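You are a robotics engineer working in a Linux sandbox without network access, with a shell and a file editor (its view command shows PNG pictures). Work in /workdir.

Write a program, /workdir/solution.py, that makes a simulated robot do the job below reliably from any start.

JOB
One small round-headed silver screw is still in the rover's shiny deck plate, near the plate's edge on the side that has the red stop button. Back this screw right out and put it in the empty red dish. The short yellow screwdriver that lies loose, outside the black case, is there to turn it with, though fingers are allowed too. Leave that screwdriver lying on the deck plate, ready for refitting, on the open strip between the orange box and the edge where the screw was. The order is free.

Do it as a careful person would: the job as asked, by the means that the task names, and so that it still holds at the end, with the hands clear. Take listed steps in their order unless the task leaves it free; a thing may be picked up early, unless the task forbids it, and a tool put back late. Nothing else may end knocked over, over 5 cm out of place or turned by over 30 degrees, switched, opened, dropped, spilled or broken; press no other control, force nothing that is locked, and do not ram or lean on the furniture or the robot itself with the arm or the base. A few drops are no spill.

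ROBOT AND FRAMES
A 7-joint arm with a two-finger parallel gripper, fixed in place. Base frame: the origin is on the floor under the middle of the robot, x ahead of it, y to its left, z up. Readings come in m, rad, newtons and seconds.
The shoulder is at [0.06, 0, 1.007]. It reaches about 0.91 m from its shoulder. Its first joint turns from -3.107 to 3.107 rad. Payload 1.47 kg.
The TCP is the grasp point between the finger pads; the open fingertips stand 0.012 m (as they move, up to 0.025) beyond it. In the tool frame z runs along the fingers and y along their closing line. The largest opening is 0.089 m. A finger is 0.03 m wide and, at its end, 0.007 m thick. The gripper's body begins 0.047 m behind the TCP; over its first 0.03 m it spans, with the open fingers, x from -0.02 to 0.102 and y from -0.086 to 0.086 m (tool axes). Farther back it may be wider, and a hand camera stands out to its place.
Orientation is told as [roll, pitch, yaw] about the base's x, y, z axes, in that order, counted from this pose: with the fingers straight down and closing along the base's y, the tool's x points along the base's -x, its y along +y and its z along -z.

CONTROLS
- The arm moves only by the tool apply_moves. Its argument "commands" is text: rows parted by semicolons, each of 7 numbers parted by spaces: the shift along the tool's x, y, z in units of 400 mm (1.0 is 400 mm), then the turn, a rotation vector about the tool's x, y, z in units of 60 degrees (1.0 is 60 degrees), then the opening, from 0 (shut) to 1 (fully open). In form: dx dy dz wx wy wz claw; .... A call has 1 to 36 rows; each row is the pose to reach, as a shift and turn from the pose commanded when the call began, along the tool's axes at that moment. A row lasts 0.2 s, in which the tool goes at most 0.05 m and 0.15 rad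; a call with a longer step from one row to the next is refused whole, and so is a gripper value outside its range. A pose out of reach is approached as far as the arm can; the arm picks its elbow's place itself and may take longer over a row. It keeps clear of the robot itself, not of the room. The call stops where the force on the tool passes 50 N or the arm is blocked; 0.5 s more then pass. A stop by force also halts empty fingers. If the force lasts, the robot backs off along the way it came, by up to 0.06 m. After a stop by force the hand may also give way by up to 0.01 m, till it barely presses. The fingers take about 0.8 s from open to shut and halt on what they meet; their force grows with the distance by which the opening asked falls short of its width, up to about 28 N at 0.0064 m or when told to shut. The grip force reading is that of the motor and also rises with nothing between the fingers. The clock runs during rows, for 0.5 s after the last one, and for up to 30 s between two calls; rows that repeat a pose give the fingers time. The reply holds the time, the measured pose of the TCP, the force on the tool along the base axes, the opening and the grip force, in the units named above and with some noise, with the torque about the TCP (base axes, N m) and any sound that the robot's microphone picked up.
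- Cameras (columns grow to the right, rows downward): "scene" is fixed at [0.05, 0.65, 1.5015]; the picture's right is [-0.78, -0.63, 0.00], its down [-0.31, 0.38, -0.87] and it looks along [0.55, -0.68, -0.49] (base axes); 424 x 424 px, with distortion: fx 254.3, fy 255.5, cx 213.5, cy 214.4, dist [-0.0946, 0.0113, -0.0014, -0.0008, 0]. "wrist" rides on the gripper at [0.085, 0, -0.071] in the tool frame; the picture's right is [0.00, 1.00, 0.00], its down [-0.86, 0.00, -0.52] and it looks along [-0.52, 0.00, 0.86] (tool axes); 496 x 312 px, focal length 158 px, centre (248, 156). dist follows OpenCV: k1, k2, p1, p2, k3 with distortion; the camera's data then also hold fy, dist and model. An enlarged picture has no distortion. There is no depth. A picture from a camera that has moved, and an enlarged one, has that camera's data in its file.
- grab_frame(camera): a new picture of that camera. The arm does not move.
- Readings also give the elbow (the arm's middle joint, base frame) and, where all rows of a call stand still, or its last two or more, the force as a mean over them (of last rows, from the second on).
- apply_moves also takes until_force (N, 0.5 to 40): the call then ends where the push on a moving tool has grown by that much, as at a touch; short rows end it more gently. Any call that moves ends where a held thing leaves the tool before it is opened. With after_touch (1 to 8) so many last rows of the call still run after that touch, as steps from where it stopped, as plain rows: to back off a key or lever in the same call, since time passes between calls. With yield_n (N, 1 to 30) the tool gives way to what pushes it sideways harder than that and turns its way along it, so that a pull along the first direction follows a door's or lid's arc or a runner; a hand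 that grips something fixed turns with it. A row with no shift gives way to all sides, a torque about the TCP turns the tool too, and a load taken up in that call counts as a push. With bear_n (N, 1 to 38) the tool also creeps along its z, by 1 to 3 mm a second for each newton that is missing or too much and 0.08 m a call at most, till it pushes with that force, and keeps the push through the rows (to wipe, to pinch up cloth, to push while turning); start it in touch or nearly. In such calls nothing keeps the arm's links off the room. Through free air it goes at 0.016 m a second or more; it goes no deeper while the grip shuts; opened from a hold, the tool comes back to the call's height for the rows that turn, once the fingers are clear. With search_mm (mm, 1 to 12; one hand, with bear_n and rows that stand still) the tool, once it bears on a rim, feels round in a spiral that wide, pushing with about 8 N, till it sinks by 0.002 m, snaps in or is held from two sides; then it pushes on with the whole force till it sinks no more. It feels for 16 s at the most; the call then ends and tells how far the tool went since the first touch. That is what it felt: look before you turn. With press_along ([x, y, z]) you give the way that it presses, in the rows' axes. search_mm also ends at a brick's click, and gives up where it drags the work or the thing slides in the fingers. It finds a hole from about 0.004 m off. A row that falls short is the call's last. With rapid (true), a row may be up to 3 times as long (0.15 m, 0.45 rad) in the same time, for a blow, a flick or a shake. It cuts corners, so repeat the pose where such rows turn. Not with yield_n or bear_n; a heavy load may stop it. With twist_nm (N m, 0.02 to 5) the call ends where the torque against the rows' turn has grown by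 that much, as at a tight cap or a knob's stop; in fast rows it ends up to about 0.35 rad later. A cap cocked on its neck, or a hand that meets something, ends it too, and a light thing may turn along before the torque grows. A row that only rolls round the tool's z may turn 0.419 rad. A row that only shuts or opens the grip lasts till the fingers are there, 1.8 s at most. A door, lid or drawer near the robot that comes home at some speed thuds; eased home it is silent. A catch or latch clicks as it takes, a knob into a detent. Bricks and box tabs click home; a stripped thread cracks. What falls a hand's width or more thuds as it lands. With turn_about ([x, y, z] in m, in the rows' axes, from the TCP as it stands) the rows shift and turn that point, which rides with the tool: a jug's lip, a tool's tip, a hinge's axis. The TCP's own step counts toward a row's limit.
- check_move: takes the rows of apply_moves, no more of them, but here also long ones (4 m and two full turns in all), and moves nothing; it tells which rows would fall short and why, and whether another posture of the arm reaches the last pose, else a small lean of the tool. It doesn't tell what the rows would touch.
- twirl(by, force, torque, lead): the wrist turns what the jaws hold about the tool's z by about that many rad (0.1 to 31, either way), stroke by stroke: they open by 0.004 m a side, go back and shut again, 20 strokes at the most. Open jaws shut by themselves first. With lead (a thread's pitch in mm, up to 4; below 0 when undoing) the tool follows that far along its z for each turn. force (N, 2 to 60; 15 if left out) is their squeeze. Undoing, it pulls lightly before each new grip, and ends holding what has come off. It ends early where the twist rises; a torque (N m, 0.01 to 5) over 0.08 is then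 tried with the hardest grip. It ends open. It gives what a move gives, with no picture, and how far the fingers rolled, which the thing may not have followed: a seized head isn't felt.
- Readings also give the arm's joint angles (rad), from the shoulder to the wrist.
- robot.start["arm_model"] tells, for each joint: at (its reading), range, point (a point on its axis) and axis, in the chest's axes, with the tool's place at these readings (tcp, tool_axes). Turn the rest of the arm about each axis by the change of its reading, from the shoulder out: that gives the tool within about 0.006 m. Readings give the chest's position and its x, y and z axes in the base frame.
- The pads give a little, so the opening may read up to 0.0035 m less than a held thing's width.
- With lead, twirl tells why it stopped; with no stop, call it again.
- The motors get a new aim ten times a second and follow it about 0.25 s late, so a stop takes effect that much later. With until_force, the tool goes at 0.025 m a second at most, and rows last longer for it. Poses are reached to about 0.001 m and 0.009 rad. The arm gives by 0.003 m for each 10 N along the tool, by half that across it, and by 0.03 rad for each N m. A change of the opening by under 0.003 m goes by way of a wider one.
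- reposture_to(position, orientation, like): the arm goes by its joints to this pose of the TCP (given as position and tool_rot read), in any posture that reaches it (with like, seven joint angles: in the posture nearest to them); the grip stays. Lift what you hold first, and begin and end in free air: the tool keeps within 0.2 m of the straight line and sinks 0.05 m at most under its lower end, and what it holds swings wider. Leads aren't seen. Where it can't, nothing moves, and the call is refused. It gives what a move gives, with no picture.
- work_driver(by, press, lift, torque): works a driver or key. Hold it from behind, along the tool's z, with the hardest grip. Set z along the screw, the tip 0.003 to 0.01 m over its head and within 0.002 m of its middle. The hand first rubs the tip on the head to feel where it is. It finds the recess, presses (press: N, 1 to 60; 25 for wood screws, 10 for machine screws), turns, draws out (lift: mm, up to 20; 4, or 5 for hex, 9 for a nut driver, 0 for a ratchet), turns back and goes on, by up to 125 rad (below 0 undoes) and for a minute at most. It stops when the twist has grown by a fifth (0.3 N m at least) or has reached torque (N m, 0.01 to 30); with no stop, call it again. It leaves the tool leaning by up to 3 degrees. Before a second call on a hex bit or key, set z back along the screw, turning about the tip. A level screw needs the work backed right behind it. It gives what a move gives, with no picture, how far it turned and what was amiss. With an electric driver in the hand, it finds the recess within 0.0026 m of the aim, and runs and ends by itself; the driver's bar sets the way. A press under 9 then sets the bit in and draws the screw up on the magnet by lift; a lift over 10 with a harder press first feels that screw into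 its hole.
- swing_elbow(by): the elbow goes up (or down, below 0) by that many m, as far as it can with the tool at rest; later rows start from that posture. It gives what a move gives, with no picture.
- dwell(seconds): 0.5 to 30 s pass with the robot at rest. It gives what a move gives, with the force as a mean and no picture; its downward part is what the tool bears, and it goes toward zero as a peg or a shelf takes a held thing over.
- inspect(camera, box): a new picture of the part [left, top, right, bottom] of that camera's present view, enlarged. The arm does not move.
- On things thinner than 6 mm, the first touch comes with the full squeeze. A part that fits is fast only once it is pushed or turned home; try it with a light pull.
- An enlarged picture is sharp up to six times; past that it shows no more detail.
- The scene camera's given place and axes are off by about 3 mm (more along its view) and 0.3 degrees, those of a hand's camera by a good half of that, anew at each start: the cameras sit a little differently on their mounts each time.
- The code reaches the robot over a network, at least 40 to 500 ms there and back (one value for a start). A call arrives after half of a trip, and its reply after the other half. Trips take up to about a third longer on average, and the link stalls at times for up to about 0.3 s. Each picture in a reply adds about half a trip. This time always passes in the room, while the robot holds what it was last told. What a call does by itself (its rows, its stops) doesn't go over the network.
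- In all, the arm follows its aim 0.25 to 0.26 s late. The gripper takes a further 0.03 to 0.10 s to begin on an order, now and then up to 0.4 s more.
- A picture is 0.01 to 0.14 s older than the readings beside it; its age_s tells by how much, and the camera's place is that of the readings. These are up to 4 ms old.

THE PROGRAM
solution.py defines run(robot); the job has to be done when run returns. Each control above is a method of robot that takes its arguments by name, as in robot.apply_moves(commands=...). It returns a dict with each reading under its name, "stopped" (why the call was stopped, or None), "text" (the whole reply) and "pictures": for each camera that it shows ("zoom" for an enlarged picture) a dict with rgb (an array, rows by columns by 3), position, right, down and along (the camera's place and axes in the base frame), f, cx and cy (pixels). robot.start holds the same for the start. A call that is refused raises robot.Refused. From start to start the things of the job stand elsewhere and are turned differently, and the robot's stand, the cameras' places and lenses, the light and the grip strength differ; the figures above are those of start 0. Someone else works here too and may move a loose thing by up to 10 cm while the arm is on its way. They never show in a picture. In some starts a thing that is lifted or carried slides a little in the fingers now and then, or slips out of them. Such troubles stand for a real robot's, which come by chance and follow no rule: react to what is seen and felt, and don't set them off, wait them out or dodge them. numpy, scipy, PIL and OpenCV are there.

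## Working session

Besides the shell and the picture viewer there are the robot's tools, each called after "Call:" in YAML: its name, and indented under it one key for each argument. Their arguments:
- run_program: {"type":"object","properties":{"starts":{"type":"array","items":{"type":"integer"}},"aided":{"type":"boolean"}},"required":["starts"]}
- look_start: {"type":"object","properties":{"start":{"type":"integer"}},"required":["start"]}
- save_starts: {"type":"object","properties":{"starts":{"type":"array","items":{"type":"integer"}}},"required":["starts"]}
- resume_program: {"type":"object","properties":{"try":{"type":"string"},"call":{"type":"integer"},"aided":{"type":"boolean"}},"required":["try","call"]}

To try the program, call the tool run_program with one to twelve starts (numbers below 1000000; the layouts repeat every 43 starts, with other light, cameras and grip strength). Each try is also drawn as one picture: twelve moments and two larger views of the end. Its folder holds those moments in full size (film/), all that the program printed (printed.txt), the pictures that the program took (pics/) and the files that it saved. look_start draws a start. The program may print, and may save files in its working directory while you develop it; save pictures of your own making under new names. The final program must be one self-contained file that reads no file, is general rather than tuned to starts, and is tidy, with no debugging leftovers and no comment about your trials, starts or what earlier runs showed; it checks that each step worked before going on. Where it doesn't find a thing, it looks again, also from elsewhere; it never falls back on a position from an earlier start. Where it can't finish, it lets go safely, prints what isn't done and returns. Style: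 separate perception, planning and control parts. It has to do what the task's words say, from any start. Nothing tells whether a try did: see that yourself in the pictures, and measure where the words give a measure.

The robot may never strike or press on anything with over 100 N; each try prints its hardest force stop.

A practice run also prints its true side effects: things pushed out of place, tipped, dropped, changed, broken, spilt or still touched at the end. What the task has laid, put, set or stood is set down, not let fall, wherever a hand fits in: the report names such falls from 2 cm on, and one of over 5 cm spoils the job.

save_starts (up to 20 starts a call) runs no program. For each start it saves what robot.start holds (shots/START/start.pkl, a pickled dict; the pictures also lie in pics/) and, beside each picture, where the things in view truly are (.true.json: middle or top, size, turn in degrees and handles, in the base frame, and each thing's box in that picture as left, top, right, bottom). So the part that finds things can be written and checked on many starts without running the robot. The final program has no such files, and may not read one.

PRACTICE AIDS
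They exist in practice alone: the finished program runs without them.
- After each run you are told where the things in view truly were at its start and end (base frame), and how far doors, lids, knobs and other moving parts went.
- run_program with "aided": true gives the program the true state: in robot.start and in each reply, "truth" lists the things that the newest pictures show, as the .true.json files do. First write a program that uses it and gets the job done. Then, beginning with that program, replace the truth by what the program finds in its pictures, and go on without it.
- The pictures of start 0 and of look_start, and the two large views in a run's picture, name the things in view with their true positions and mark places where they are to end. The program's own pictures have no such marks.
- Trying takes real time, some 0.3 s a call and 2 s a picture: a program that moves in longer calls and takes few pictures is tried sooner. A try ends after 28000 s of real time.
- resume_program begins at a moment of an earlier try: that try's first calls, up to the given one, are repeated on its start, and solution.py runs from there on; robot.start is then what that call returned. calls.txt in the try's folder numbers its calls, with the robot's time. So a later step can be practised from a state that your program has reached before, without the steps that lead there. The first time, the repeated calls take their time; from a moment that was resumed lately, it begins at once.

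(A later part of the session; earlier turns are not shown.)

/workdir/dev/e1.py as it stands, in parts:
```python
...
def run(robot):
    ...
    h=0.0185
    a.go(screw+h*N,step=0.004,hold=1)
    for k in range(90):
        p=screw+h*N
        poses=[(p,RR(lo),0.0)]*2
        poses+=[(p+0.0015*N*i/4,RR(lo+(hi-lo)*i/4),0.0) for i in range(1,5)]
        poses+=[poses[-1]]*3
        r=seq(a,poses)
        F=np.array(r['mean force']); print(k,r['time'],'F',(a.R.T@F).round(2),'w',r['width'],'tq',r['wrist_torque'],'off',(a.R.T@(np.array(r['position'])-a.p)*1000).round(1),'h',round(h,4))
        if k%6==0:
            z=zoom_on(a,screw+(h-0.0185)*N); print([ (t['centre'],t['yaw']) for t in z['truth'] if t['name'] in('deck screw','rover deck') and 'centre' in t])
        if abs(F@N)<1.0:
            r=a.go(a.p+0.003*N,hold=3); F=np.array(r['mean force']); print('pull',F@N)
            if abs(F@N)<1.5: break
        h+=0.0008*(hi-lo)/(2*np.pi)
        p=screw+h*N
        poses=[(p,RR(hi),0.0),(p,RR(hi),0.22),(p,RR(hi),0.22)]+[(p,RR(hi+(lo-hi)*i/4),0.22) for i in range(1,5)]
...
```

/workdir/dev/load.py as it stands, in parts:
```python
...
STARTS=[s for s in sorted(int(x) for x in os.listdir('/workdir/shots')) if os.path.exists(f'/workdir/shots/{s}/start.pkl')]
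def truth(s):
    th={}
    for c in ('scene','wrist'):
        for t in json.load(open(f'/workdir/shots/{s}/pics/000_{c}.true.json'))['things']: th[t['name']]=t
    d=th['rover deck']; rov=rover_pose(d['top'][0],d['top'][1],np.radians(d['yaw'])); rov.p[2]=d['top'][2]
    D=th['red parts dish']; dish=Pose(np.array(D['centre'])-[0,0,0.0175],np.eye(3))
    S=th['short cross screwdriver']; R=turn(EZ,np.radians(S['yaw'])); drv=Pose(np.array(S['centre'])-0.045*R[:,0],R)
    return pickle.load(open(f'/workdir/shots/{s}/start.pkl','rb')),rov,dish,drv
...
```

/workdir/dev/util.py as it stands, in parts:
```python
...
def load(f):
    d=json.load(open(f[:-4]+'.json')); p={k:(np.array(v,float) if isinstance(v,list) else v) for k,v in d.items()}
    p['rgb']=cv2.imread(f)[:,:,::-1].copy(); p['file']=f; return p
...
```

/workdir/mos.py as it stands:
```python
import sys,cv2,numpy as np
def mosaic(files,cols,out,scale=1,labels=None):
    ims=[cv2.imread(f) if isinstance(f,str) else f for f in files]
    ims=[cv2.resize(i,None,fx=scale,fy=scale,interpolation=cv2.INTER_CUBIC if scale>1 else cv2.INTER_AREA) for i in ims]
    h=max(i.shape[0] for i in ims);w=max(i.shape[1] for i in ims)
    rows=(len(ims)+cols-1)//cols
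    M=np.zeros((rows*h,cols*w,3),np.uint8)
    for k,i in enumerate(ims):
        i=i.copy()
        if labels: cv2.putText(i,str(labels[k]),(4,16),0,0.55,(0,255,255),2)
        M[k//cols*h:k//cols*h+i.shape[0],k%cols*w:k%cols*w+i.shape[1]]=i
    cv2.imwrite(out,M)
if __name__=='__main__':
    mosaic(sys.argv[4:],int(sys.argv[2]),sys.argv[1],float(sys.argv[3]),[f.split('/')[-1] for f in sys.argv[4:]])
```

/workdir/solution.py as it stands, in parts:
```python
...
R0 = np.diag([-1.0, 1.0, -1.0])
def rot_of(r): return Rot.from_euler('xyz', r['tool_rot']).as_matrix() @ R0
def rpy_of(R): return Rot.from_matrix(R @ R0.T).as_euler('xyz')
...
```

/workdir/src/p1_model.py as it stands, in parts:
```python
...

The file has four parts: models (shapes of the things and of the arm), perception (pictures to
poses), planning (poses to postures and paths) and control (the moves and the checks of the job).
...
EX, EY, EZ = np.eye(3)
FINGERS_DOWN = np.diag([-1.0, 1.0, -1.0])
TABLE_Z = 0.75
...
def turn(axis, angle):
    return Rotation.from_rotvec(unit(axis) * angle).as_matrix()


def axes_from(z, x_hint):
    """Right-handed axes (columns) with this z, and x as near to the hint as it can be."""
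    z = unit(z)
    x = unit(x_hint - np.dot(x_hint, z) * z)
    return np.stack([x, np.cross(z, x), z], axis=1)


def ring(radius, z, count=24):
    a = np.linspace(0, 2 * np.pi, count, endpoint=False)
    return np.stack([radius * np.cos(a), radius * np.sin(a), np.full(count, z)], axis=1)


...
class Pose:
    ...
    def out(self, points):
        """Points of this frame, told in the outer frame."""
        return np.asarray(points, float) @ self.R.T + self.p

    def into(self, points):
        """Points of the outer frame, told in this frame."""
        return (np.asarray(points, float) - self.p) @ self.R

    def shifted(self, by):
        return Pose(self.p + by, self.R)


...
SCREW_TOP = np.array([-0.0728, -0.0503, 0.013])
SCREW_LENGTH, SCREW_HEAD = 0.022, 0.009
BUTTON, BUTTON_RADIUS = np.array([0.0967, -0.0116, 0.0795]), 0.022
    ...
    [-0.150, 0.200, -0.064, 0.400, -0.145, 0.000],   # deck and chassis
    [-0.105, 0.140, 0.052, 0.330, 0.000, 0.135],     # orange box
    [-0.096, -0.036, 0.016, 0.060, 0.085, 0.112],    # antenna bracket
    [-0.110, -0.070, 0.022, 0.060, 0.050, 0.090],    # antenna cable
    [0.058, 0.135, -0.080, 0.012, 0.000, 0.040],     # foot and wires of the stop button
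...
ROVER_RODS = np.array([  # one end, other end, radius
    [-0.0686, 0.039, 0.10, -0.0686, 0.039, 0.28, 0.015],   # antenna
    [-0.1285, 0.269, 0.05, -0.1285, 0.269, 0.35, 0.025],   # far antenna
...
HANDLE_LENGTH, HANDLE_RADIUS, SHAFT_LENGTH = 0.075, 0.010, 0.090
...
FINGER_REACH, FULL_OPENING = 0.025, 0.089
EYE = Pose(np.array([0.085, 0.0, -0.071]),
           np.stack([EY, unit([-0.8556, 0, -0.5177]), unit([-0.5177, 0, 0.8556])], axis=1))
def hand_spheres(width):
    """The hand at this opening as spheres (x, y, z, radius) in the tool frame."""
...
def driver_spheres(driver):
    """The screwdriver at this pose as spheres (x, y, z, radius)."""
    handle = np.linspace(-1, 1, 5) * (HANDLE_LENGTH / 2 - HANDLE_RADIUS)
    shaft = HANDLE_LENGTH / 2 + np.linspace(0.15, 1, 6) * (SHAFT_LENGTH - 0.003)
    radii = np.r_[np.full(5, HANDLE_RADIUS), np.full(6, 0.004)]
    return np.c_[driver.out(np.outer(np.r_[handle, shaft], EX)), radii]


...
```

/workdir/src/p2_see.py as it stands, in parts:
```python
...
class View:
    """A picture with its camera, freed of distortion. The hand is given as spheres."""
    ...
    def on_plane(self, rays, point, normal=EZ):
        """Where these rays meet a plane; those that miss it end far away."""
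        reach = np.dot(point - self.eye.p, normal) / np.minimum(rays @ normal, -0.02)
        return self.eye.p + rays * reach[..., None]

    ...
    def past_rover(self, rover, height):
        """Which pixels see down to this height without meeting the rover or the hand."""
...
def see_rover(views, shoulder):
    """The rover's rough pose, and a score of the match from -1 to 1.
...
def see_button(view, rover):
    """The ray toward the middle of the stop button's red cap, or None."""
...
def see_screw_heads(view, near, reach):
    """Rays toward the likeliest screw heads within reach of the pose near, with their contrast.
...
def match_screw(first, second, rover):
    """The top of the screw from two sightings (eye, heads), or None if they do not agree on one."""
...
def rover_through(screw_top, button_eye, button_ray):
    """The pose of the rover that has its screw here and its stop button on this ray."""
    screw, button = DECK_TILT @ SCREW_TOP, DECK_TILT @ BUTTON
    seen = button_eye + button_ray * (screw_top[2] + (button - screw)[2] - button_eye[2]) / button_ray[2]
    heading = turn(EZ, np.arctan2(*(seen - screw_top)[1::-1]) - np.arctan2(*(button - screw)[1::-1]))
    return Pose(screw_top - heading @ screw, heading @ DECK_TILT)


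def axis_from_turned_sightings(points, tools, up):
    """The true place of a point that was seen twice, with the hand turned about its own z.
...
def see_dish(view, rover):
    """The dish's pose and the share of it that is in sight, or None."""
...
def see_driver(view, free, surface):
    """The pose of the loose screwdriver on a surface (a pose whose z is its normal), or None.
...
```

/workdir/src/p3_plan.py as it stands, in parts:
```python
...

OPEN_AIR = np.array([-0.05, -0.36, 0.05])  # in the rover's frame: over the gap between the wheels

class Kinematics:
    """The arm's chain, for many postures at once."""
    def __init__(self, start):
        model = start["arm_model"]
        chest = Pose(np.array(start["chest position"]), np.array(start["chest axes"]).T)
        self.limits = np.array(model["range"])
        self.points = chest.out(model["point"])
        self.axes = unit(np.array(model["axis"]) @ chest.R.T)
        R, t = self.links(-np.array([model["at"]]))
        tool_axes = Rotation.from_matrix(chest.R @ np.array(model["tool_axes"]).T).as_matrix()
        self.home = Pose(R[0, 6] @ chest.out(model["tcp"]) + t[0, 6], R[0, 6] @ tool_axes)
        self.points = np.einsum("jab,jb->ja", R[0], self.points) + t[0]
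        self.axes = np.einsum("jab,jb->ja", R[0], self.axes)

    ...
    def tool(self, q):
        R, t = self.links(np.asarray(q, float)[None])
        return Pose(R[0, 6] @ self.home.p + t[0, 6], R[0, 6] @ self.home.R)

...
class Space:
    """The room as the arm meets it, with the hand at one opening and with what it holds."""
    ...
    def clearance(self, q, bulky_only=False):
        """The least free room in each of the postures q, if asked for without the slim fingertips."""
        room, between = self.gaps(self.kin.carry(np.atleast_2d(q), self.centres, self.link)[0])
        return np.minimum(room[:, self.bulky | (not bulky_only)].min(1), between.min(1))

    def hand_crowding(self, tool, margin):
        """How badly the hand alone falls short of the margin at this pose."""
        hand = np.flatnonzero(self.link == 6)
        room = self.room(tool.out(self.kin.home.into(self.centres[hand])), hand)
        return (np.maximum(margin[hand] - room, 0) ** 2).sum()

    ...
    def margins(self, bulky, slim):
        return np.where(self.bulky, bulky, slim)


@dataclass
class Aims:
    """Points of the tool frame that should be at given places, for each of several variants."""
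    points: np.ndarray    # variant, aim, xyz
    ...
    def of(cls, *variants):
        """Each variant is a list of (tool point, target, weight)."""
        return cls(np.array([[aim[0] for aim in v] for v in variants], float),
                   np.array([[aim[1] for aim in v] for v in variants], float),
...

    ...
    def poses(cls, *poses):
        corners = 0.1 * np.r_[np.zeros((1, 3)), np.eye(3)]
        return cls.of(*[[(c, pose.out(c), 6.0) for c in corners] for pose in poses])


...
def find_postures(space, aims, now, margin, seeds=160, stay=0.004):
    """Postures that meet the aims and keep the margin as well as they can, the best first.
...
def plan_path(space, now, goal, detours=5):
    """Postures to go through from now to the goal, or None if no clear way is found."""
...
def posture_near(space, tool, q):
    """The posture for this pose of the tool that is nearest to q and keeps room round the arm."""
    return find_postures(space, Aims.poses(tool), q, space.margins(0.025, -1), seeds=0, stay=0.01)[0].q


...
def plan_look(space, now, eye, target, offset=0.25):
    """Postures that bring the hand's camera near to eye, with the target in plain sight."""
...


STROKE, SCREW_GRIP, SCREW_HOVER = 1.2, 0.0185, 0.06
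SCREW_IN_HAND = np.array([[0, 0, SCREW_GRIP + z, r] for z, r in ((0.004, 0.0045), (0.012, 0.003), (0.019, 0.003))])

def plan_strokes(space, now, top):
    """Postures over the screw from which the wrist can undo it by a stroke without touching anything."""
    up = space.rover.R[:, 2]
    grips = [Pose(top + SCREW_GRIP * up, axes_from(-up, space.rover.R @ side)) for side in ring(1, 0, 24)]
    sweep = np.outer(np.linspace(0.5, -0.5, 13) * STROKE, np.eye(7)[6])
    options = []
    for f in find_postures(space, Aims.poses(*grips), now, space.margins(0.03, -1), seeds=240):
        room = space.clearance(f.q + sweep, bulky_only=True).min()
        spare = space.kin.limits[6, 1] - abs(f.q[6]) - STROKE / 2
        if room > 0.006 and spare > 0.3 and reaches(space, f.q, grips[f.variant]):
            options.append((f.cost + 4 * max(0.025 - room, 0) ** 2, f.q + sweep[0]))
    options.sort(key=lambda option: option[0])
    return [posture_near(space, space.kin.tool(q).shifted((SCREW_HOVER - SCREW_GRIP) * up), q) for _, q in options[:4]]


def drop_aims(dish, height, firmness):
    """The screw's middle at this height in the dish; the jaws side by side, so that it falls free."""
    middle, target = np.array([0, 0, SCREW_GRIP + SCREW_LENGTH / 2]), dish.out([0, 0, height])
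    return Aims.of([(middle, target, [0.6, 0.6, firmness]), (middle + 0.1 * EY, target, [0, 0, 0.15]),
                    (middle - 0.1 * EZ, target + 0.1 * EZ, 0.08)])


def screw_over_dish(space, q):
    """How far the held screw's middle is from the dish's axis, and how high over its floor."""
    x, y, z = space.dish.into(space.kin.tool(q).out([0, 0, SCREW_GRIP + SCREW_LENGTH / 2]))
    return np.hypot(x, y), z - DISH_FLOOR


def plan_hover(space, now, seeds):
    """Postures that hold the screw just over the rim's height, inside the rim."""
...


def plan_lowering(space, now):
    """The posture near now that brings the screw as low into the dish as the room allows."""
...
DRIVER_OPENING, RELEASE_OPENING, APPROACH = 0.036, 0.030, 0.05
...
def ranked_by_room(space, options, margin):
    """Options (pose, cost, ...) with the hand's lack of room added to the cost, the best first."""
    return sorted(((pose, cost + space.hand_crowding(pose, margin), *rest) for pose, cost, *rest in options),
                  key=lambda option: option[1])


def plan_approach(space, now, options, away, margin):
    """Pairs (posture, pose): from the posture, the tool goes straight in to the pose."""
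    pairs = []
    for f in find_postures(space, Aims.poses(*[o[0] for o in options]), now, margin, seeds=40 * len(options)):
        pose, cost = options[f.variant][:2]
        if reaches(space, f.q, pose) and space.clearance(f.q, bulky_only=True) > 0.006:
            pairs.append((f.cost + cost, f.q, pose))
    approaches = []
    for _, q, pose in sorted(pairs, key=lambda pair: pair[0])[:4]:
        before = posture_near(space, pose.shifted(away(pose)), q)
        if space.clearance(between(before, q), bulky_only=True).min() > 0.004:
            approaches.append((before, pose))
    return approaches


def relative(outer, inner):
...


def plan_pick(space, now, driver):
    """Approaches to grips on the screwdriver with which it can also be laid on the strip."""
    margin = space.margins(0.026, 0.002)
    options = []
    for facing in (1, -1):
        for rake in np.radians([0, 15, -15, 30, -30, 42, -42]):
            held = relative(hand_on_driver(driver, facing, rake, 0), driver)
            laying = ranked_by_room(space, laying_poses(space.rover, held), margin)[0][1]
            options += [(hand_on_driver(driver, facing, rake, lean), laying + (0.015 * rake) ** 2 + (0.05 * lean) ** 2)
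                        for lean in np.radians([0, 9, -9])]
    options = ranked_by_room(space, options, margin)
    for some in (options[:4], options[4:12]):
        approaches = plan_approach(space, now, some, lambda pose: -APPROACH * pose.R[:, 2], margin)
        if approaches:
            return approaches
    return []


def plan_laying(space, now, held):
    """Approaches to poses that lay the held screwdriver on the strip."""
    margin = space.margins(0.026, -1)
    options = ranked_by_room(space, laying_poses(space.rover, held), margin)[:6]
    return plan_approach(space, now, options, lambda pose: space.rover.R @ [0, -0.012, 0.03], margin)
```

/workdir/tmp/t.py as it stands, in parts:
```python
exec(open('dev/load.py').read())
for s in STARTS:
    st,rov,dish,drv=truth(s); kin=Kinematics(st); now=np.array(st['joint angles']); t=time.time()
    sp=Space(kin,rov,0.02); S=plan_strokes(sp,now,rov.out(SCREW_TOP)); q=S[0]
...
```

View /workdir/tmp/a.png

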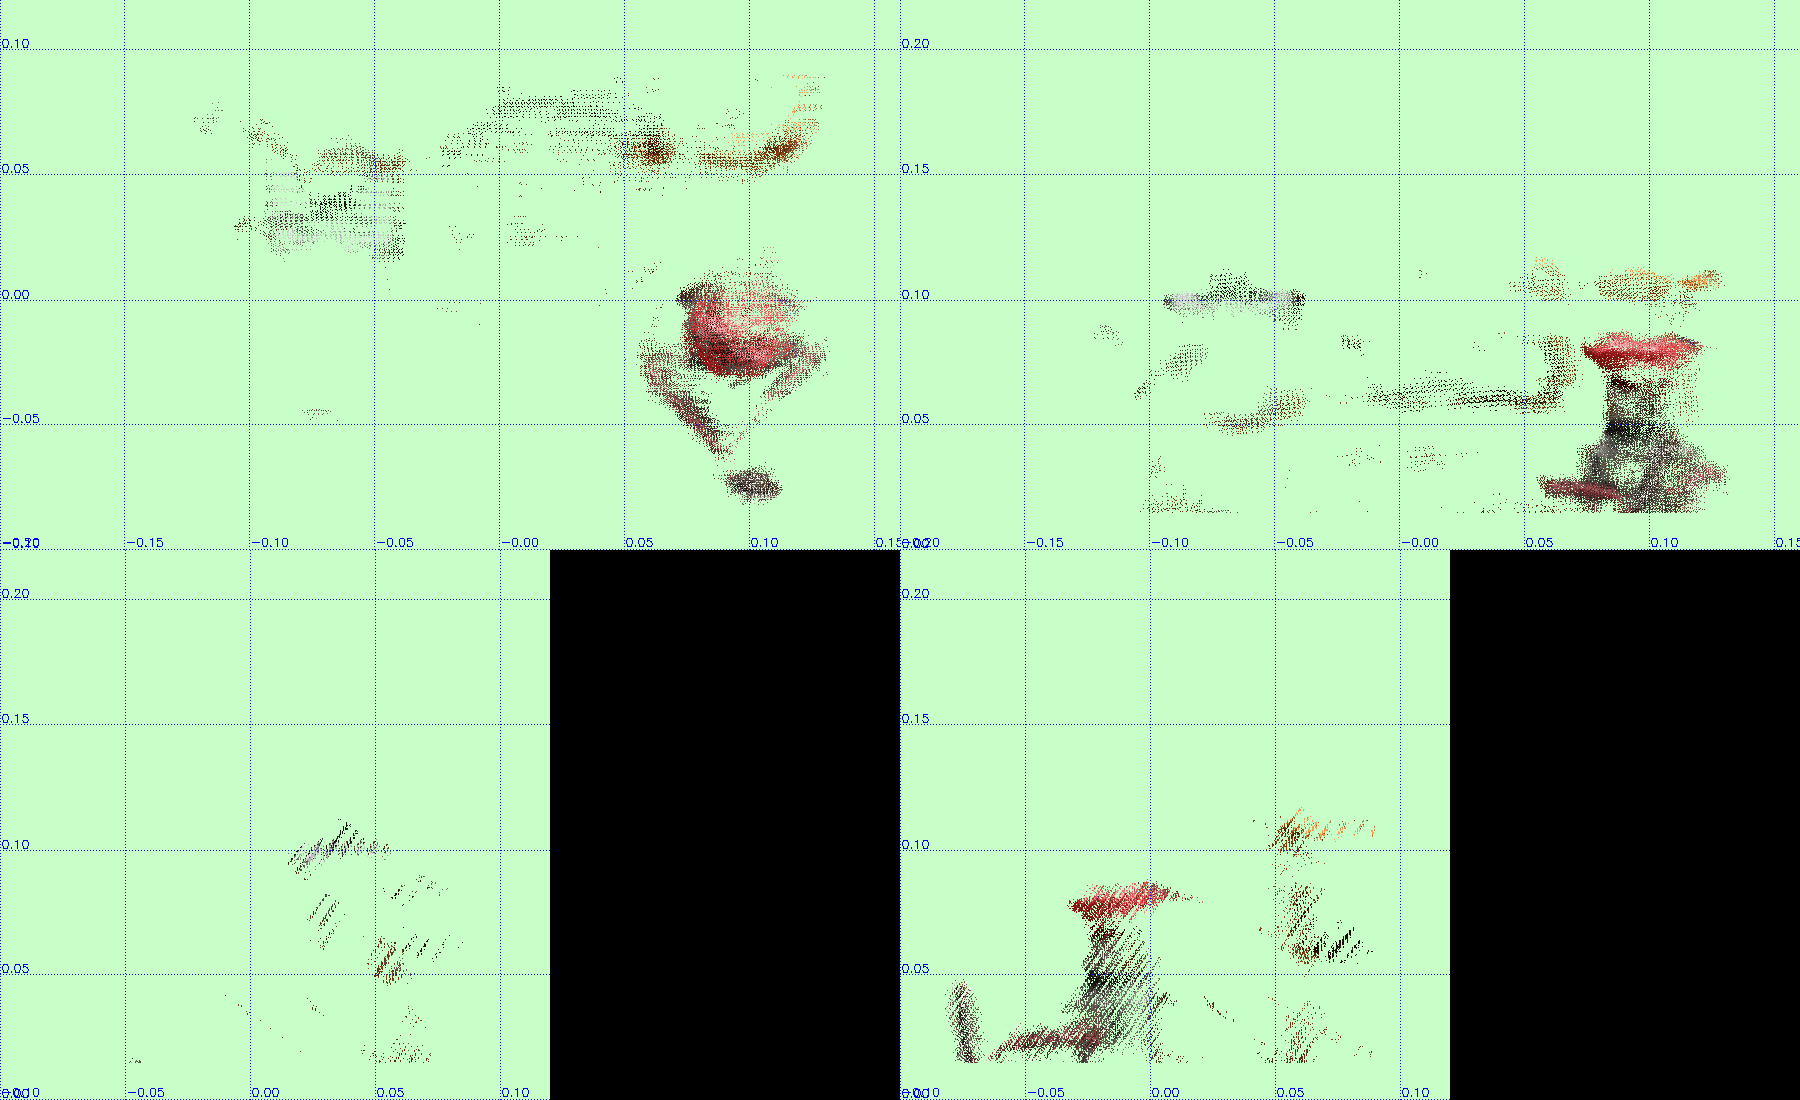

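```bash
cd /workdir; python3 - <<'E'
s=open('src/p1_model.py').read()
s=s.replace("[-0.096, -0.036, 0.016, 0.060, 0.085, 0.112]","[-0.095, -0.037, 0.018, 0.060, 0.088, 0.106]").replace("[-0.110, -0.070, 0.022, 0.060, 0.050, 0.090]","[-0.110, -0.070, 0.025, 0.060, 0.050, 0.090]")
s=s.replace("[-0.0686, 0.039, 0.10, -0.0686, 0.039, 0.28, 0.015],   # antenna","[-0.0686, 0.039, 0.10, -0.0686, 0.039, 0.28, 0.013],   # antenna")
s=s.replace("[-0.105, 0.140, 0.052, 0.330, 0.000, 0.135]","[-0.105, 0.140, 0.052, 0.330, 0.000, 0.125]")
open('src/p1_model.py','w').write(s)
s=open('src/p3_plan.py').read()
s=s.replace('''        return np.where(self.bulky, bulky, slim)
''','''        return np.where(self.bulky, bulky, slim)

    def arm_margins(self):
        """Margins for a search in which the pose of the hand is given."""
        return np.where(self.link < 6, 0.035, -1)
''')
s=s.replace("(c, pose.out(c), 6.0)","(c, pose.out(c), 8.0)")
s=s.replace("q, space.margins(0.025, -1), seeds=0, stay=0.01)","q, space.arm_margins(), seeds=0, stay=0.01)")
s=s.replace("now, space.margins(0.03, -1), seeds=240)","now, space.arm_margins(), seeds=240)")
s=s.replace("def plan_approach(space, now, options, away, margin):","def plan_approach(space, now, options, away):")
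s=s.replace("    for f in find_postures(space, Aims.poses(*[o[0] for o in options]), now, margin, seeds=40 * len(options)):","    aims = Aims.poses(*[pose for pose, _ in options])\n    for f in find_postures(space, aims, now, space.arm_margins(), seeds=40 * len(options)):")
s=s.replace("options[f.variant][:2]","options[f.variant]")
s=s.replace("-APPROACH * pose.R[:, 2], margin)","-APPROACH * pose.R[:, 2])").replace("[0, -0.012, 0.03], margin)","[0, -0.012, 0.03])")
s=s.replace('''    """Options (pose, cost, ...) with the hand's lack of room added to the cost, the best first."""
    return sorted(((pose, cost + space.hand_crowding(pose, margin), *rest) for pose, cost, *rest in options),
                  key=lambda option: option[1])''','''    """Options (pose, cost) with the hand's lack of room added to the cost, the best first."""
    return sorted(((pose, cost + space.hand_crowding(pose, margin)) for pose, cost in options), key=lambda o: o[1])''')
s=s.replace("4 * max(0.025 - room, 0) ** 2","10 * max(0.025 - room, 0) ** 2")
s=s.replace("margin = space.margins(0.026, 0.002)","margin = space.margins(0.022, 0.002)").replace("margin = space.margins(0.026, -1)","margin = space.margins(0.022, 0.0)")
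open('src/p3_plan.py','w').write(s)
E
cat > src/p4_control.py <<'E'


# ======================================================================================
# Control
# ======================================================================================

TABLE = Pose(TABLE_Z * EZ, np.eye(3))
SCREW_OPENING = 0.02


class Trouble(Exception):
    """A step did not work."""


class Arm:
    """The robot's controls in terms of poses, with the latest readings."""

    def __init__(self, robot):
        self.robot, self.kin, self.opening = robot, Kinematics(robot.start), FULL_OPENING
        self.note(robot.start)

    def note(self, reply, aimed=None):
        self.q, self.width = np.array(reply["joint angles"]), reply["width"]
        self.force = np.array(reply.get("mean force", reply["wrist_force"]))
        self.stopped = reply["stopped"]
        self.at = Pose(np.array(reply["position"]),
                       Rotation.from_euler("xyz", reply["tool_rot"]).as_matrix() @ FINGERS_DOWN)
        self.aimed = self.at if self.stopped or aimed is None else aimed

    def follow(self, rows, **options):
        """Run rows of (pose, opening). True if they ran to their end."""
        lines = []
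        for pose, opening in rows:
            step = relative(self.aimed, pose)
            numbers = np.r_[step.p / 0.4, Rotation.from_matrix(step.R).as_rotvec() / (np.pi / 3), opening / FULL_OPENING]
            lines.append(" ".join(f"{n:.6f}" for n in numbers))
        self.note(self.robot.apply_moves(commands="; ".join(lines), **options), rows[-1][0])
        self.opening = rows[-1][1]
        return not self.stopped

    def glide(self, pose, step=0.015, hold=0, **options):
        """Go straight to a pose near by. True if nothing stopped the hand."""
        start, change = self.aimed, relative(self.aimed, pose)
        spin = Rotation.from_matrix(change.R).as_rotvec()
        count = int(min(30, 1 + max(np.linalg.norm(change.p) / step, np.linalg.norm(spin) / 0.13)))
        rows = [(Pose(start.out(t * change.p), start.R @ Rotation.from_rotvec(t * spin).as_matrix()), self.opening)
                for t in np.linspace(0, 1, count + 1)[1:]]
        return self.follow(rows + rows[-1:] * hold, **options)

    def settle(self, pose):
        """Go to a pose in free air, and take out what the arm's give has left over."""
        self.glide(pose)
        self.aimed = self.at
        self.glide(pose, hold=2)

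    def grip(self, opening):
        self.follow([(self.aimed, opening)] * 3)

    def swing(self, q, halvings=2):
        """Go straight by the joints to the posture q."""
        pose = self.kin.tool(q)
        try:
            reply = self.robot.reposture_to(
                position=pose.p.tolist(), like=q.tolist(),
                orientation=Rotation.from_matrix(pose.R @ FINGERS_DOWN).as_euler("xyz").tolist())
        except self.robot.Refused as refusal:
            if not halvings:
                raise Trouble(f"the arm refused a move ({refusal})")
            self.swing((self.q + q) / 2, halvings - 1)
            return self.swing(q, halvings - 1)
        self.note(reply, pose)
        if self.stopped:
            raise Trouble(f"the arm was stopped ({self.stopped})")

    def hand(self):
        spheres = hand_spheres(self.width)
        return np.c_[self.at.out(spheres[:, :3]), spheres[:, 3]]

    def look(self, camera="wrist"):
        return View(self.robot.grab_frame(camera=camera)["pictures"][camera], self.hand())

    def look_closely(self, point, span):
        """An enlarged picture from the hand's camera that shows about this span round a point."""
        lens = self.robot.start["pictures"]["wrist"]
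        size = np.array(lens["rgb"].shape[1::-1], float)
        local = EYE.into(self.at.into(point))
        half = size / 2 * np.clip(lens["f"] * span / local[2] / size[1], 1 / 6, 0.9)
        middle = np.clip([lens["cx"], lens["cy"]] + lens["f"] * local[:2] / max(local[2], 0.01), half, size - half)
        reply = self.robot.inspect(camera="wrist", box=np.r_[middle - half, middle + half].tolist())
        return View(reply["pictures"]["zoom"], self.hand())


class Job:
    """The steps of the job, with what is known of the things so far."""

    def __init__(self, robot):
        self.arm = Arm(robot)
        self.start_views = [View(robot.start["pictures"][name], self.arm.hand()) for name in ("wrist", "scene")]
        self.rover = self.dish = self.driver = self.held = None

    # ---- moving ----

    def space(self, width=None, with_driver=True):
        loose = driver_spheres(self.driver) if with_driver and self.driver is not None else None
        return Space(self.arm.kin, self.rover, width or max(self.arm.width, 0.01), self.dish, loose, self.held)

    def travel(self, space, goals, changed=lambda: False):
        """Go to the first of the goal postures that has a clear way, and return its index.

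        changed is asked after each leg; if it says yes, the move is broken off and None returned.
        """
        for index, goal in enumerate(goals):
            stops = plan_path(space, self.arm.q, goal)
            if stops is None:
                continue
            for q in stops:
                self.arm.swing(q)
                if changed() or np.abs(self.arm.q - q).max() > 0.3:
                    return None
            return index
        raise Trouble("no clear way for the arm")

    def look_from(self, eye, target):
        """Aim the hand's camera; both places are told in the rover's frame. True if it got there."""
        space = self.space()
        goals = plan_look(space, self.arm.q, self.rover.out(eye), self.rover.out(target))
        try:
            return self.travel(space, goals) is not None
        except Trouble:
            return False

    # ---- the rover ----

    def find_rover(self):
        arm, views = self.arm, self.start_views
        for roll in (0.8, -1.6, 0):
            self.rover, score = see_rover(views, arm.kin.points[0])
            if score > 0.4:
                break
            if not roll:
                raise Trouble("the rover was not found")
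            arm.glide(Pose(arm.aimed.p + 0.05 * EZ, arm.aimed.R @ turn(EZ, roll * -np.sign(arm.q[6]))))
            views = [arm.look(), arm.look("scene")]
        arm.grip(SCREW_OPENING)
        for eye in ([0.06, -0.14, 0.25], [0.0, -0.17, 0.24], [0.12, -0.12, 0.28]):
            if self.look_from(eye, BUTTON):
                view = arm.look_closely(self.rover.out(BUTTON), 0.16)
                ray = see_button(view, self.rover)
                if ray is not None:
                    break
        else:
            raise Trouble("the stop button was not found")
        button = self.rover.out(BUTTON)
        self.rover = self.rover.shifted(view.on_plane(ray, button) - button)
        self.rover = rover_through(self.find_screw(), view.eye.p, ray)

    def find_screw(self):
        """The top of the screw's head, from sightings that agree."""
        sightings, near = [], Pose(self.rover.out(SCREW_TOP), self.rover.R)
        for eye in ([-0.01, -0.13, 0.21], [-0.13, -0.13, 0.21], [-0.07, -0.17, 0.2], [-0.03, -0.1, 0.25],
                    [-0.12, -0.1, 0.25]):
            if not self.look_from(eye, SCREW_TOP):
                continue
            view = self.arm.look_closely(near.p, 0.06)
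            sighting = view.eye.p, see_screw_heads(view, near, 0.022)
            for earlier in sightings:
                top = match_screw(earlier, sighting, self.rover)
                if top is not None:
                    return top
            sightings.append(sighting)
        raise Trouble("the screw was not found")

    # ---- the screw ----

    def line_up_on_screw(self):
        """Bring the hand over the screw. Returns the tool's pose for the first grip."""
        arm, up = self.arm, self.rover.R[:, 2]
        top = self.rover.out(SCREW_TOP)
        space = self.space(SCREW_OPENING)
        if self.travel(space, plan_strokes(space, arm.q, top)) is None:
            raise Trouble("the arm did not get over the screw")
        R = axes_from(-up, arm.aimed.R[:, 0])
        points, tools = [], []
        for roll in (-STROKE, 0):
            arm.glide(Pose(top + SCREW_HOVER * up, R @ turn(EZ, roll)), hold=1)
            view = arm.look_closely(top, 0.03)
            heads = see_screw_heads(view, Pose(top, self.rover.R), 0.007)
            if heads:
                points.append(view.on_plane(heads[0][0], top, up))
                tools.append(arm.at)
        if len(points) == 2:
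            top = axis_from_turned_sightings(points, tools, up)
        arm.grip(0.0)
        arm.settle(Pose(top + (FINGER_REACH + 0.007) * up, R))
        if arm.glide(Pose(top + (FINGER_REACH - 0.006) * up, R), step=0.0007, until_force=2.5):
            raise Trouble("the fingertips did not meet the screw")
        top = top + up * (np.dot(arm.at.p - top, up) - SHUT_REACH)
        arm.glide(Pose(top + (FINGER_REACH + 0.004) * up, R))
        arm.grip(SCREW_OPENING)
        self.rover = self.rover.shifted(top - self.rover.out(SCREW_TOP))
        return Pose(top + SCREW_GRIP * up, R)

    def unscrew(self):
        """Turn the screw with the fingers, stroke by stroke, till a light pull lifts it out."""
        grip = self.line_up_on_screw()
        arm, up = self.arm, self.rover.R[:, 2]
        arm.settle(grip.shifted(0.011 * up))
        if not arm.glide(grip, step=0.002, until_force=5):
            raise Trouble("the fingers met something beside the screw")
        arm.grip(SCREW_OPENING)
        rest = arm.force

        def turned(share, lift):
            return Pose(grip.p + lift * up, grip.R @ turn(EZ, -share * STROKE))

        def holds_back():
            if abs(arm.width - SCREW_HEAD) > 0.002:
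                raise Trouble("the fingers are not on the screw's head")
            print("DBG", (arm.force - rest).round(2), arm.width, grip.into(arm.at.p).round(4), arm.q.round(2))
            return abs(np.dot(arm.force - rest, up)) > 0.8

        for _ in range(60):
            stroke = [(turned(t, 0.0015 * t), 0.0) for t in (0, 0, 1 / 3, 2 / 3, 1, 1, 1, 1)]
            if not arm.follow(stroke):
                raise Trouble("a stroke was stopped")
            if not holds_back():
                arm.glide(turned(1, 0.004), hold=3)
                if not holds_back():
                    arm.glide(turned(1, 0.03), step=0.005)
                    if arm.width < SCREW_HEAD - 0.003:
                        raise Trouble("the fingers came off the screw")
                    self.held = SCREW_IN_HAND
                    return
            grip = grip.shifted(0.0008 * STROKE / (2 * np.pi) * up)
            arm.follow([(turned(t, 0), SCREW_OPENING) for t in (1, 1, 1, 2 / 3, 1 / 3, 0)])
        raise Trouble("the screw did not come free")

    # ---- the dish ----

    def dish_moved(self, view):
        """Take in what a view shows of the dish. True if it is not where it was thought to be."""
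        seen = see_dish(view, self.rover)
        if seen is None:
            return False
        dish, share = seen
        nearness = share / max(np.linalg.norm(dish.p - view.eye.p), 0.15)
        shift = 1.0 if self.dish is None else np.linalg.norm(dish.p - self.dish.p)
        print("DBG dish", self.rover.into(dish.p), round(share, 2), round(nearness, 2), round(shift, 4))
        if shift > 0.004 + 0.012 / nearness:
            self.dish = dish
            return True
        return False

    def find_dish(self):
        for eye, target in DISH_LOOKS:
            if self.look_from(eye, target):
                self.dish = None
                if self.dish_moved(self.arm.look()):
                    return
        raise Trouble("the dish was not found")

    def check_held(self, width):
        if self.arm.width < width:
            self.held = None
            raise Trouble("it slipped out of the fingers")

    def put_screw_in_dish(self):
        arm = self.arm

        def changed():
            self.check_held(0.002)
            return np.linalg.norm(arm.at.p - self.dish.p) < 0.3 and self.dish_moved(arm.look())

        near = False
        for _ in range(8):
            space = self.space(SCREW_OPENING)
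            goals = (plan_hover(space, arm.q, 0) if near else []) or plan_hover(space, arm.q, 320)
            if self.travel(space, goals, changed) is not None:
                break
            near = np.linalg.norm(arm.at.p - self.dish.p) < 0.15
        else:
            raise Trouble("the hand did not get over the dish")
        hover = arm.aimed
        if not arm.glide(arm.kin.tool(plan_lowering(space, arm.q)), step=0.004, until_force=3):
            arm.glide(arm.aimed.shifted(0.003 * EZ))
        print("DBG drop", screw_over_dish(space, arm.q), arm.stopped)
        arm.grip(SCREW_OPENING - 0.002)
        self.held = None
        arm.glide(hover)
        arm.look_closely(self.dish.p, 0.14)

    # ---- the screwdriver ----

    def driver_in(self, view):
        return see_driver(view, view.past_rover(self.rover, TABLE_Z + 2 * HANDLE_RADIUS), TABLE)

    def find_driver(self):
        for eye, target in DISH_LOOKS:
            if self.look_from(eye, target):
                self.driver = self.driver_in(self.arm.look())
                if self.driver is not None:
                    return
        raise Trouble("the screwdriver was not found")

    def driver_moved(self):
        """Look at the screwdriver on the table. True if it is not where it was thought to be."""
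        distance = np.linalg.norm(self.arm.at.p - self.driver.p)
        if distance > 0.2:
            return False
        seen = self.driver_in(self.arm.look())
        if seen is None:
            return False
        change = relative(self.driver, seen)
        print("DBG driver", change.p, change.R[1, 0])
        self.driver = seen
        return np.linalg.norm(change.p) > 0.008 or change.R[0, 0] < np.cos(0.1)

    def pick_driver(self):
        """Grip the screwdriver and lift it. Returns its pose in the tool's frame."""
        arm = self.arm
        for _ in range(6):
            planned = self.driver
            approaches = plan_pick(self.space(DRIVER_OPENING, with_driver=False), arm.q, planned)
            taken = self.travel(self.space(DRIVER_OPENING), [q for q, _ in approaches], self.driver_moved)
            if taken is not None:
                break
        else:
            raise Trouble("the hand did not get over the screwdriver")
        grip = relative(planned, approaches[taken][1])
        grip = Pose(self.driver.out(grip.p), self.driver.R @ grip.R)
        arm.grip(DRIVER_OPENING)
        arm.settle(grip.shifted(-0.03 * grip.R[:, 2]))
        if not arm.glide(grip, step=0.004, until_force=4):
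            print("DBG touch at pick", grip.into(arm.at.p))
            arm.glide(arm.aimed.shifted(0.0015 * EZ))
        arm.grip(0.0)
        held = relative(arm.at, self.driver)
        held.p[1] = 0
        print("DBG picked", arm.width, held.p)
        self.held, self.driver = driver_spheres(held), None
        arm.glide(arm.aimed.shifted(-0.03 * grip.R[:, 2] + 0.01 * EZ), step=0.008)
        self.check_held(0.012)
        return held

    def lay_driver(self, held):
        arm, up = self.arm, self.rover.R[:, 2]
        space = self.space(RELEASE_OPENING)
        approaches = plan_laying(space, arm.q, held)
        taken = self.travel(space, [q for q, _ in approaches], lambda: self.check_held(0.012))
        if taken is None:
            raise Trouble("the hand did not get over the deck")
        before, pose = arm.aimed, approaches[taken][1]
        arm.look()
        if arm.glide(pose.shifted(0.012 * up), step=0.005, until_force=3):
            arm.glide(pose.shifted(-0.006 * up), step=0.001, until_force=2)
        print("DBG laid", arm.stopped, self.rover.R.T @ (arm.at.p - pose.p), self.rover.R.T @ pose.R[:, 2])
        arm.glide(arm.aimed.shifted(0.001 * up))
        arm.grip(RELEASE_OPENING)
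        self.held = None
        arm.glide(arm.aimed.shifted(-0.025 * pose.R[:, 2]), step=0.005)
        arm.look()

    def withdraw(self):
        self.look_from([-0.02, -0.16, 0.24], [-0.02, -0.01, 0.0])
        self.arm.look_closely(self.rover.p, 0.2)


SHUT_REACH = 0.024
DISH_LOOKS = (([-0.05, -0.33, -0.03], [-0.05, -0.14, -0.32]), ([-0.02, -0.27, -0.14], [-0.12, 0.0, -0.32]),
              ([-0.08, -0.27, -0.14], [0.08, -0.05, -0.31]))


def run(robot):
    job = Job(robot)
    job.find_rover()
    for view in job.start_views[::-1]:
        job.dish_moved(view)
        job.driver = job.driver_in(view) or job.driver
    if job.dish is None:
        job.find_dish()
    job.unscrew()
    try:
        job.put_screw_in_dish()
    except Trouble as trouble:
        print("Not done:", trouble)
        return
    if job.driver is None:
        job.find_driver()
    job.lay_driver(job.pick_driver())
    job.withdraw()
E
cat > dev/dbg.py <<'E'


# ---- development only ----
np.set_printoptions(precision=4, suppress=True, linewidth=200)
_run = run
def run(robot):
    import time
    class Spy:
        def __init__(s): s.start=robot.start; s.Refused=robot.Refused; s.n=0; s.truth={}
        def __getattr__(s,name):
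            f=getattr(robot,name)
            def g(**kw):
                try: r=f(**kw)
                except robot.Refused as e:
                    print('   REFUSED',name,e,kw.get('like')); raise
                s.n+=1
                if 'position' in r:
                    extra=''
                    if name=='reposture_to': extra='dq %.2f'%np.abs(np.array(r['joint angles'])-kw['like']).max()
                    print('  #%d %s t=%.1f'%(s.n,name[:5],r['time']),np.array(r['position']),'q',np.round(r['joint angles'],2),'F',r['wrist_force'],'w',r['width'],extra,r['stopped'] or '', [x for x in r['text'].split('\n') if 'sound' in x or 'heard' in x] or '')
                else:
                    print('  #%d %s'%(s.n,name[:7]),[(t['name'][:12],t.get('centre',t.get('top')),t.get('yaw'),t.get('tilt')) for t in r.get('truth',[])])
                return r
            return g
    for nm in [n for n in vars(Job) if n[0]!='_' and n not in('space','travel','check_held','dish_moved','driver_moved','driver_in')]:
        def wrap(f,nm=nm):
            def g(self,*a,**k):
                print('>>',nm,*[x for x in a if not isinstance(x,Pose)]); r=f(self,*a,**k)
                if nm in('find_rover','line_up_on_screw'): print('<<',nm,'rover',self.rover.p,np.degrees(np.arctan2(self.rover.R[1,0],self.rover.R[0,0])),'screw top',self.rover.out(SCREW_TOP))
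                return r
            return g
        if not hasattr(Job,'_wrapped'): setattr(Job,nm,wrap(getattr(Job,nm)))
    Job._wrapped=True
    _run(Spy())
E
cat > build.sh <<'E'
#!/bin/bash
cd /workdir
if [ "$1" = final ]; then cat src/p1_model.py src/p2_see.py src/p3_plan.py src/p4_control.py | grep -v 'print("DBG' > solution.py
else cat src/p1_model.py src/p2_see.py src/p3_plan.py src/p4_control.py dev/dbg.py $1 > solution.py; fi
python3 -m py_compile solution.py; wc -l solution.py
E
chmod +x build.sh; ./build.sh; sed -i 's/for s in STARTS:/for s in (1,11,12,14,15,16,17,18,19):/' tmp/t.py; OMP_NUM_THREADS=1 python3 tmp/t.py
```

```text
1344 solution.py
1 stroke 4 [ 0.75  0.43 -0.91  1.12  0.41  1.7  -1.27] yaw -1.91 room 0.008 path 1 t 3.3
   dish 6 [ 1.03  0.15 -0.83  2.49 -1.09  0.21 -1.36] legs 4 [0.002 0.048] -> [0.001 0.013] pitch 60 camup -0.49 [0.0067] [0.0199] t 6.8
   pick 4 [ 1.22 -0.37 -0.87  2.77 -0.04  0.65 -1.65] z in drv [-0.2588  0.     -0.9659] x -1.0 [0.0417] legs 2 t 4.6
   lay 4 [ 1.4   0.52 -1.64  1.62  0.41  1.22  1.38] z [ 0.2588  0.2662 -0.9285] handle [ 0.01  -0.024  0.01 ] [0.0192] legs 6 t 6.1
11 stroke 3 [-0.19  0.34  0.47  1.14 -0.1   1.64  2.68] yaw 0.71 room 0.008 path 1 t 2.4
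   dish 2 [ 0.64  1.27  0.12  0.56 -0.65  1.09  0.24] legs 5 [0.04  0.054] -> [0.04  0.054] pitch 59 camup 0.28 [0.0169] [0.0169] t 5.8
   pick 4 [-1.55  0.61  1.73  2.71 -1.09  0.5   0.96] z in drv [ 0.2588  0.1511 -0.954 ] x 1.0 [0.0069] legs 3 t 4.8
   lay 4 [-1.09  0.96  1.83  1.36 -0.77  1.6  -1.1 ] z [-0.2588  0.1177 -0.9587] handle [ 0.01  -0.024  0.01 ] [0.0098] legs 5 t 7.1Traceback (most recent call last):
  File "/workdir/tmp/t.py", line 4, in <module>
    sp=Space(kin,rov,0.02); S=plan_strokes(sp,now,rov.out(SCREW_TOP)); q=S[0]
                                                                         ~^^^
IndexError: list index out of range
```

```bash
cd /workdir; wc -l src/*; python3 - <<'E'
s=open('src/p3_plan.py').read()
old=s[s.index('def plan_strokes('):s.index('def drop_aims(')]
new='''def plan_strokes(space, now, top):
    """Ways to undo the screw in strokes that touch nothing: (posture over it, axes for the grip).

    Both are for the beginning of a stroke. At the end of the arm's reach the hand leans a little.
    """
    up, margin = space.rover.R[:, 2], space.margins(0.025, -1)

    def aims(height, *axes):
        return Aims.of(*[[(height * EZ, top, 8.0), ((height - 0.1) * EZ, top + 0.1 * up, 3.0),
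                          (height * EZ + 0.1 * EX, top + 0.1 * R[:, 0], 0.5)] for R in axes])

    sides = [axes_from(-up, space.rover.R @ side) for side in ring(1, 0, 36)]
    crowding = [max(space.hand_crowding(Pose(top + SCREW_GRIP * up, R @ turn(EZ, roll)), margin)
                    for roll in np.linspace(-0.5, 0.5, 9) * STROKE) for R in sides]
    roomy = np.argsort(crowding)[:10]
    sweep = np.outer(np.linspace(0.5, -0.5, 13) * STROKE, np.eye(7)[6])
    found = find_postures(space, aims(0.03, *[sides[k] for k in roomy]), now, space.arm_margins(), seeds=200)
    ways = []
    for f in sorted(found, key=lambda f: f.cost + 4 * crowding[roomy[f.variant]]):
        spare = space.kin.limits[6, 1] - abs(f.q[6]) - STROKE / 2
        if len(ways) < 4 and spare > 0.3 and space.clearance(f.q + sweep, bulky_only=True).min() > 0.004:
            R = space.kin.tool(f.q + sweep[0]).R
            over = find_postures(space, aims(SCREW_HOVER, R), f.q + sweep[0], space.arm_margins(), 0, 0.01)[0].q
            ways.append((over, R))
    return ways


'''
s=s.replace(old,new)
s=s.replace('''        self.limits = np.array(model["range"])
''','''        self.limits = np.array(model["range"])
        self.limits[3, 0] = STRAIGHT_ELBOW
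''').replace("OPEN_AIR =","STRAIGHT_ELBOW = 0.4\nOPEN_AIR =")
open('src/p3_plan.py','w').write(s)
s=open('src/p4_control.py').read()
old=s[s.index("        if self.travel(space, plan_strokes("):s.index("            view = arm.look_closely(top, 0.03)")]
new='''        ways = plan_strokes(space, arm.q, top)
        taken = self.travel(space, [q for q, _ in ways])
        if taken is None:
            raise Trouble("the arm did not get over the screw")
        hover, R = arm.aimed, ways[taken][1]
        points, tools = [], []
        for roll in (-STROKE, 0):
            arm.glide(Pose(hover.p, hover.R @ turn(EZ, roll)), hold=1)
'''
s=s.replace(old,new)
old=s[s.index("        arm.settle(Pose(top + (FINGER_REACH + 0.007)"):s.index("    def unscrew(")]
new='''
        def over(height):
            return Pose(top - height * R[:, 2], R)

        arm.settle(over(FINGER_REACH + 0.006))
        if arm.glide(over(FINGER_REACH - 0.007), step=0.0007, until_force=2.5):
            raise Trouble("the fingertips did not meet the screw")
        top = top + up * (np.dot(arm.at.p - top, up) - SHUT_REACH)
        arm.glide(over(FINGER_REACH + 0.003))
        arm.grip(SCREW_OPENING)
        self.rover = self.rover.shifted(top - self.rover.out(SCREW_TOP))
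        return over(SCREW_GRIP), hover

'''
s=s.replace(old,new).replace("grip = self.line_up_on_screw()","grip, hover = self.line_up_on_screw()").replace("arm.settle(grip.shifted(0.011 * up))","arm.settle(grip.shifted(0.0095 * up))")
s=s.replace("arm.glide(turned(1, 0.03), step=0.005)","arm.glide(turned(1, 0.014), step=0.004)\n                    arm.glide(Pose(hover.p, hover.R @ turn(EZ, -STROKE)))")
s=s.replace("Returns the tool's pose for the first grip.","Returns the tool's poses for the first grip and over it.")
open('src/p4_control.py','w').write(s)
E
cat > tmp/t2.py <<'E'
exec(open('dev/load.py').read())
for s in STARTS:
    st,rov,dish,drv=truth(s); kin=Kinematics(st); now=np.array(st['joint angles']); t=time.time()
    sp=Space(kin,rov,0.02); S=plan_strokes(sp,now,rov.out(SCREW_TOP)); q,R=S[0]
    x=rov.R.T@kin.tool(q).R[:,0]
    print(s,'stroke',len(S),q.round(2),'yaw %.2f'%np.arctan2(x[0],-x[1]),'lean',np.degrees(np.arccos([-R[:,2]@rov.R[:,2],-kin.tool(q).R[:,2]@rov.R[:,2]])).round(1),'room',sp.clearance(q+np.outer(np.linspace(0,-1.2,13),np.eye(7)[6]),True).min().round(3),'path',len(plan_path(sp,now,q) or []),'t %.1f'%(time.time()-t),flush=True); t=time.time()
E
OMP_NUM_THREADS=1 python3 tmp/t2.py; ./build.sh
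```

```text
  192 src/p1_model.py
  271 src/p2_see.py
  457 src/p3_plan.py
  390 src/p4_control.py
 1310 total
0 stroke 4 [ 2.8  -0.88 -1.63  0.71 -1.    1.95 -1.53] yaw -1.12 lean [0.4 1.5] room 0.012 path 2 t 2.5
1 stroke 4 [ 2.5  -0.75 -1.58  1.09 -0.77  1.84 -1.44] yaw -1.12 lean [0.3 0.1] room 0.009 path 1 t 1.9
2 stroke 3 [ 2.19 -0.55 -1.53  1.38 -0.52  1.68 -1.47] yaw -1.12 lean [0.3 0. ] room 0.008 path 1 t 1.8
3 stroke 2 [ 1.27  0.65 -0.36  0.63  0.31  1.84  2.7 ] yaw -0.05 lean [0.3 2.4] room 0.014 path 4 t 2.4
4 stroke 4 [ 2.65 -0.81 -1.55  1.01 -0.87  1.89 -1.34] yaw -1.12 lean [0.3 0.1] room 0.009 path 1 t 2.0
5 stroke 4 [-0.01  0.67  0.57  0.66 -0.31  1.78 -1.49] yaw -1.30 lean [0.3 1.8] room 0.012 path 1 t 1.9
6 stroke 4 [-1.1   0.49  0.75  1.   -0.28  1.7  -1.49] yaw -1.33 lean [0.3 0.1] room 0.009 path 4 t 2.8
7 stroke 4 [ 1.71 -0.74 -1.49  1.21 -0.76  1.81 -1.29] yaw -1.12 lean [0.3 0. ] room 0.009 path 1 t 2.0
8 stroke 4 [ 2.8  -0.88 -1.63  0.71 -1.    1.95 -1.53] yaw -1.12 lean [0.4 1.6] room 0.012 path 2 t 2.5
9 stroke 3 [ 1.1   0.65 -1.1   0.88  0.69  1.87  2.71] yaw -0.04 lean [0.3 0.1] room 0.009 path 5 t 2.4
10 stroke 4 [-1.99 -0.89  1.47  0.84  1.17  2.07  2.74] yaw -0.20 lean [0.3 0.2] room 0.009 path 1 t 1.9
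11 stroke 4 [-0.61  0.57  1.25  1.11 -0.51  1.72 -1.52] yaw -1.15 lean [0.3 0.1] room 0.009 path 4 t 2.7
12 stroke 2 [ 0.29  0.69  0.04  0.55  0.03  1.73 -1.53] yaw -1.28 lean [3.9 6.3] room 0.02 path 1 t 1.6
14 stroke 4 [ 2.79 -0.89 -1.61  0.7  -1.02  1.96 -1.53] yaw -1.12 lean [0.3 1.6] room 0.012 path 1 t 2.5
15 stroke 4 [-0.48  0.56  1.17  1.08 -0.48  1.72 -1.5 ] yaw -1.15 lean [0.3 0.1] room 0.009 path 4 t 2.6
16 stroke 4 [-2.13  0.6   1.21  1.05 -0.53  1.75 -1.56] yaw -1.15 lean [0.3 0.1] room 0.009 path 3 t 2.6
17 stroke 2 [ 0.44  0.38 -0.31  1.07  0.17  1.66 -1.49] yaw -1.47 lean [0.3 0.1] room 0.008 path 1 t 1.6
18 stroke 4 [ 2.18 -0.53 -1.55  1.39 -0.5   1.67 -1.48] yaw -1.12 lean [0.3 0. ] room 0.009 path 1 t 2.0
19 stroke 4 [-1.72  0.45  0.58  1.01 -0.19  1.68 -1.47] yaw -1.32 lean [0.3 0.1] room 0.009 path 3 t 2.7
1365 solution.py
```

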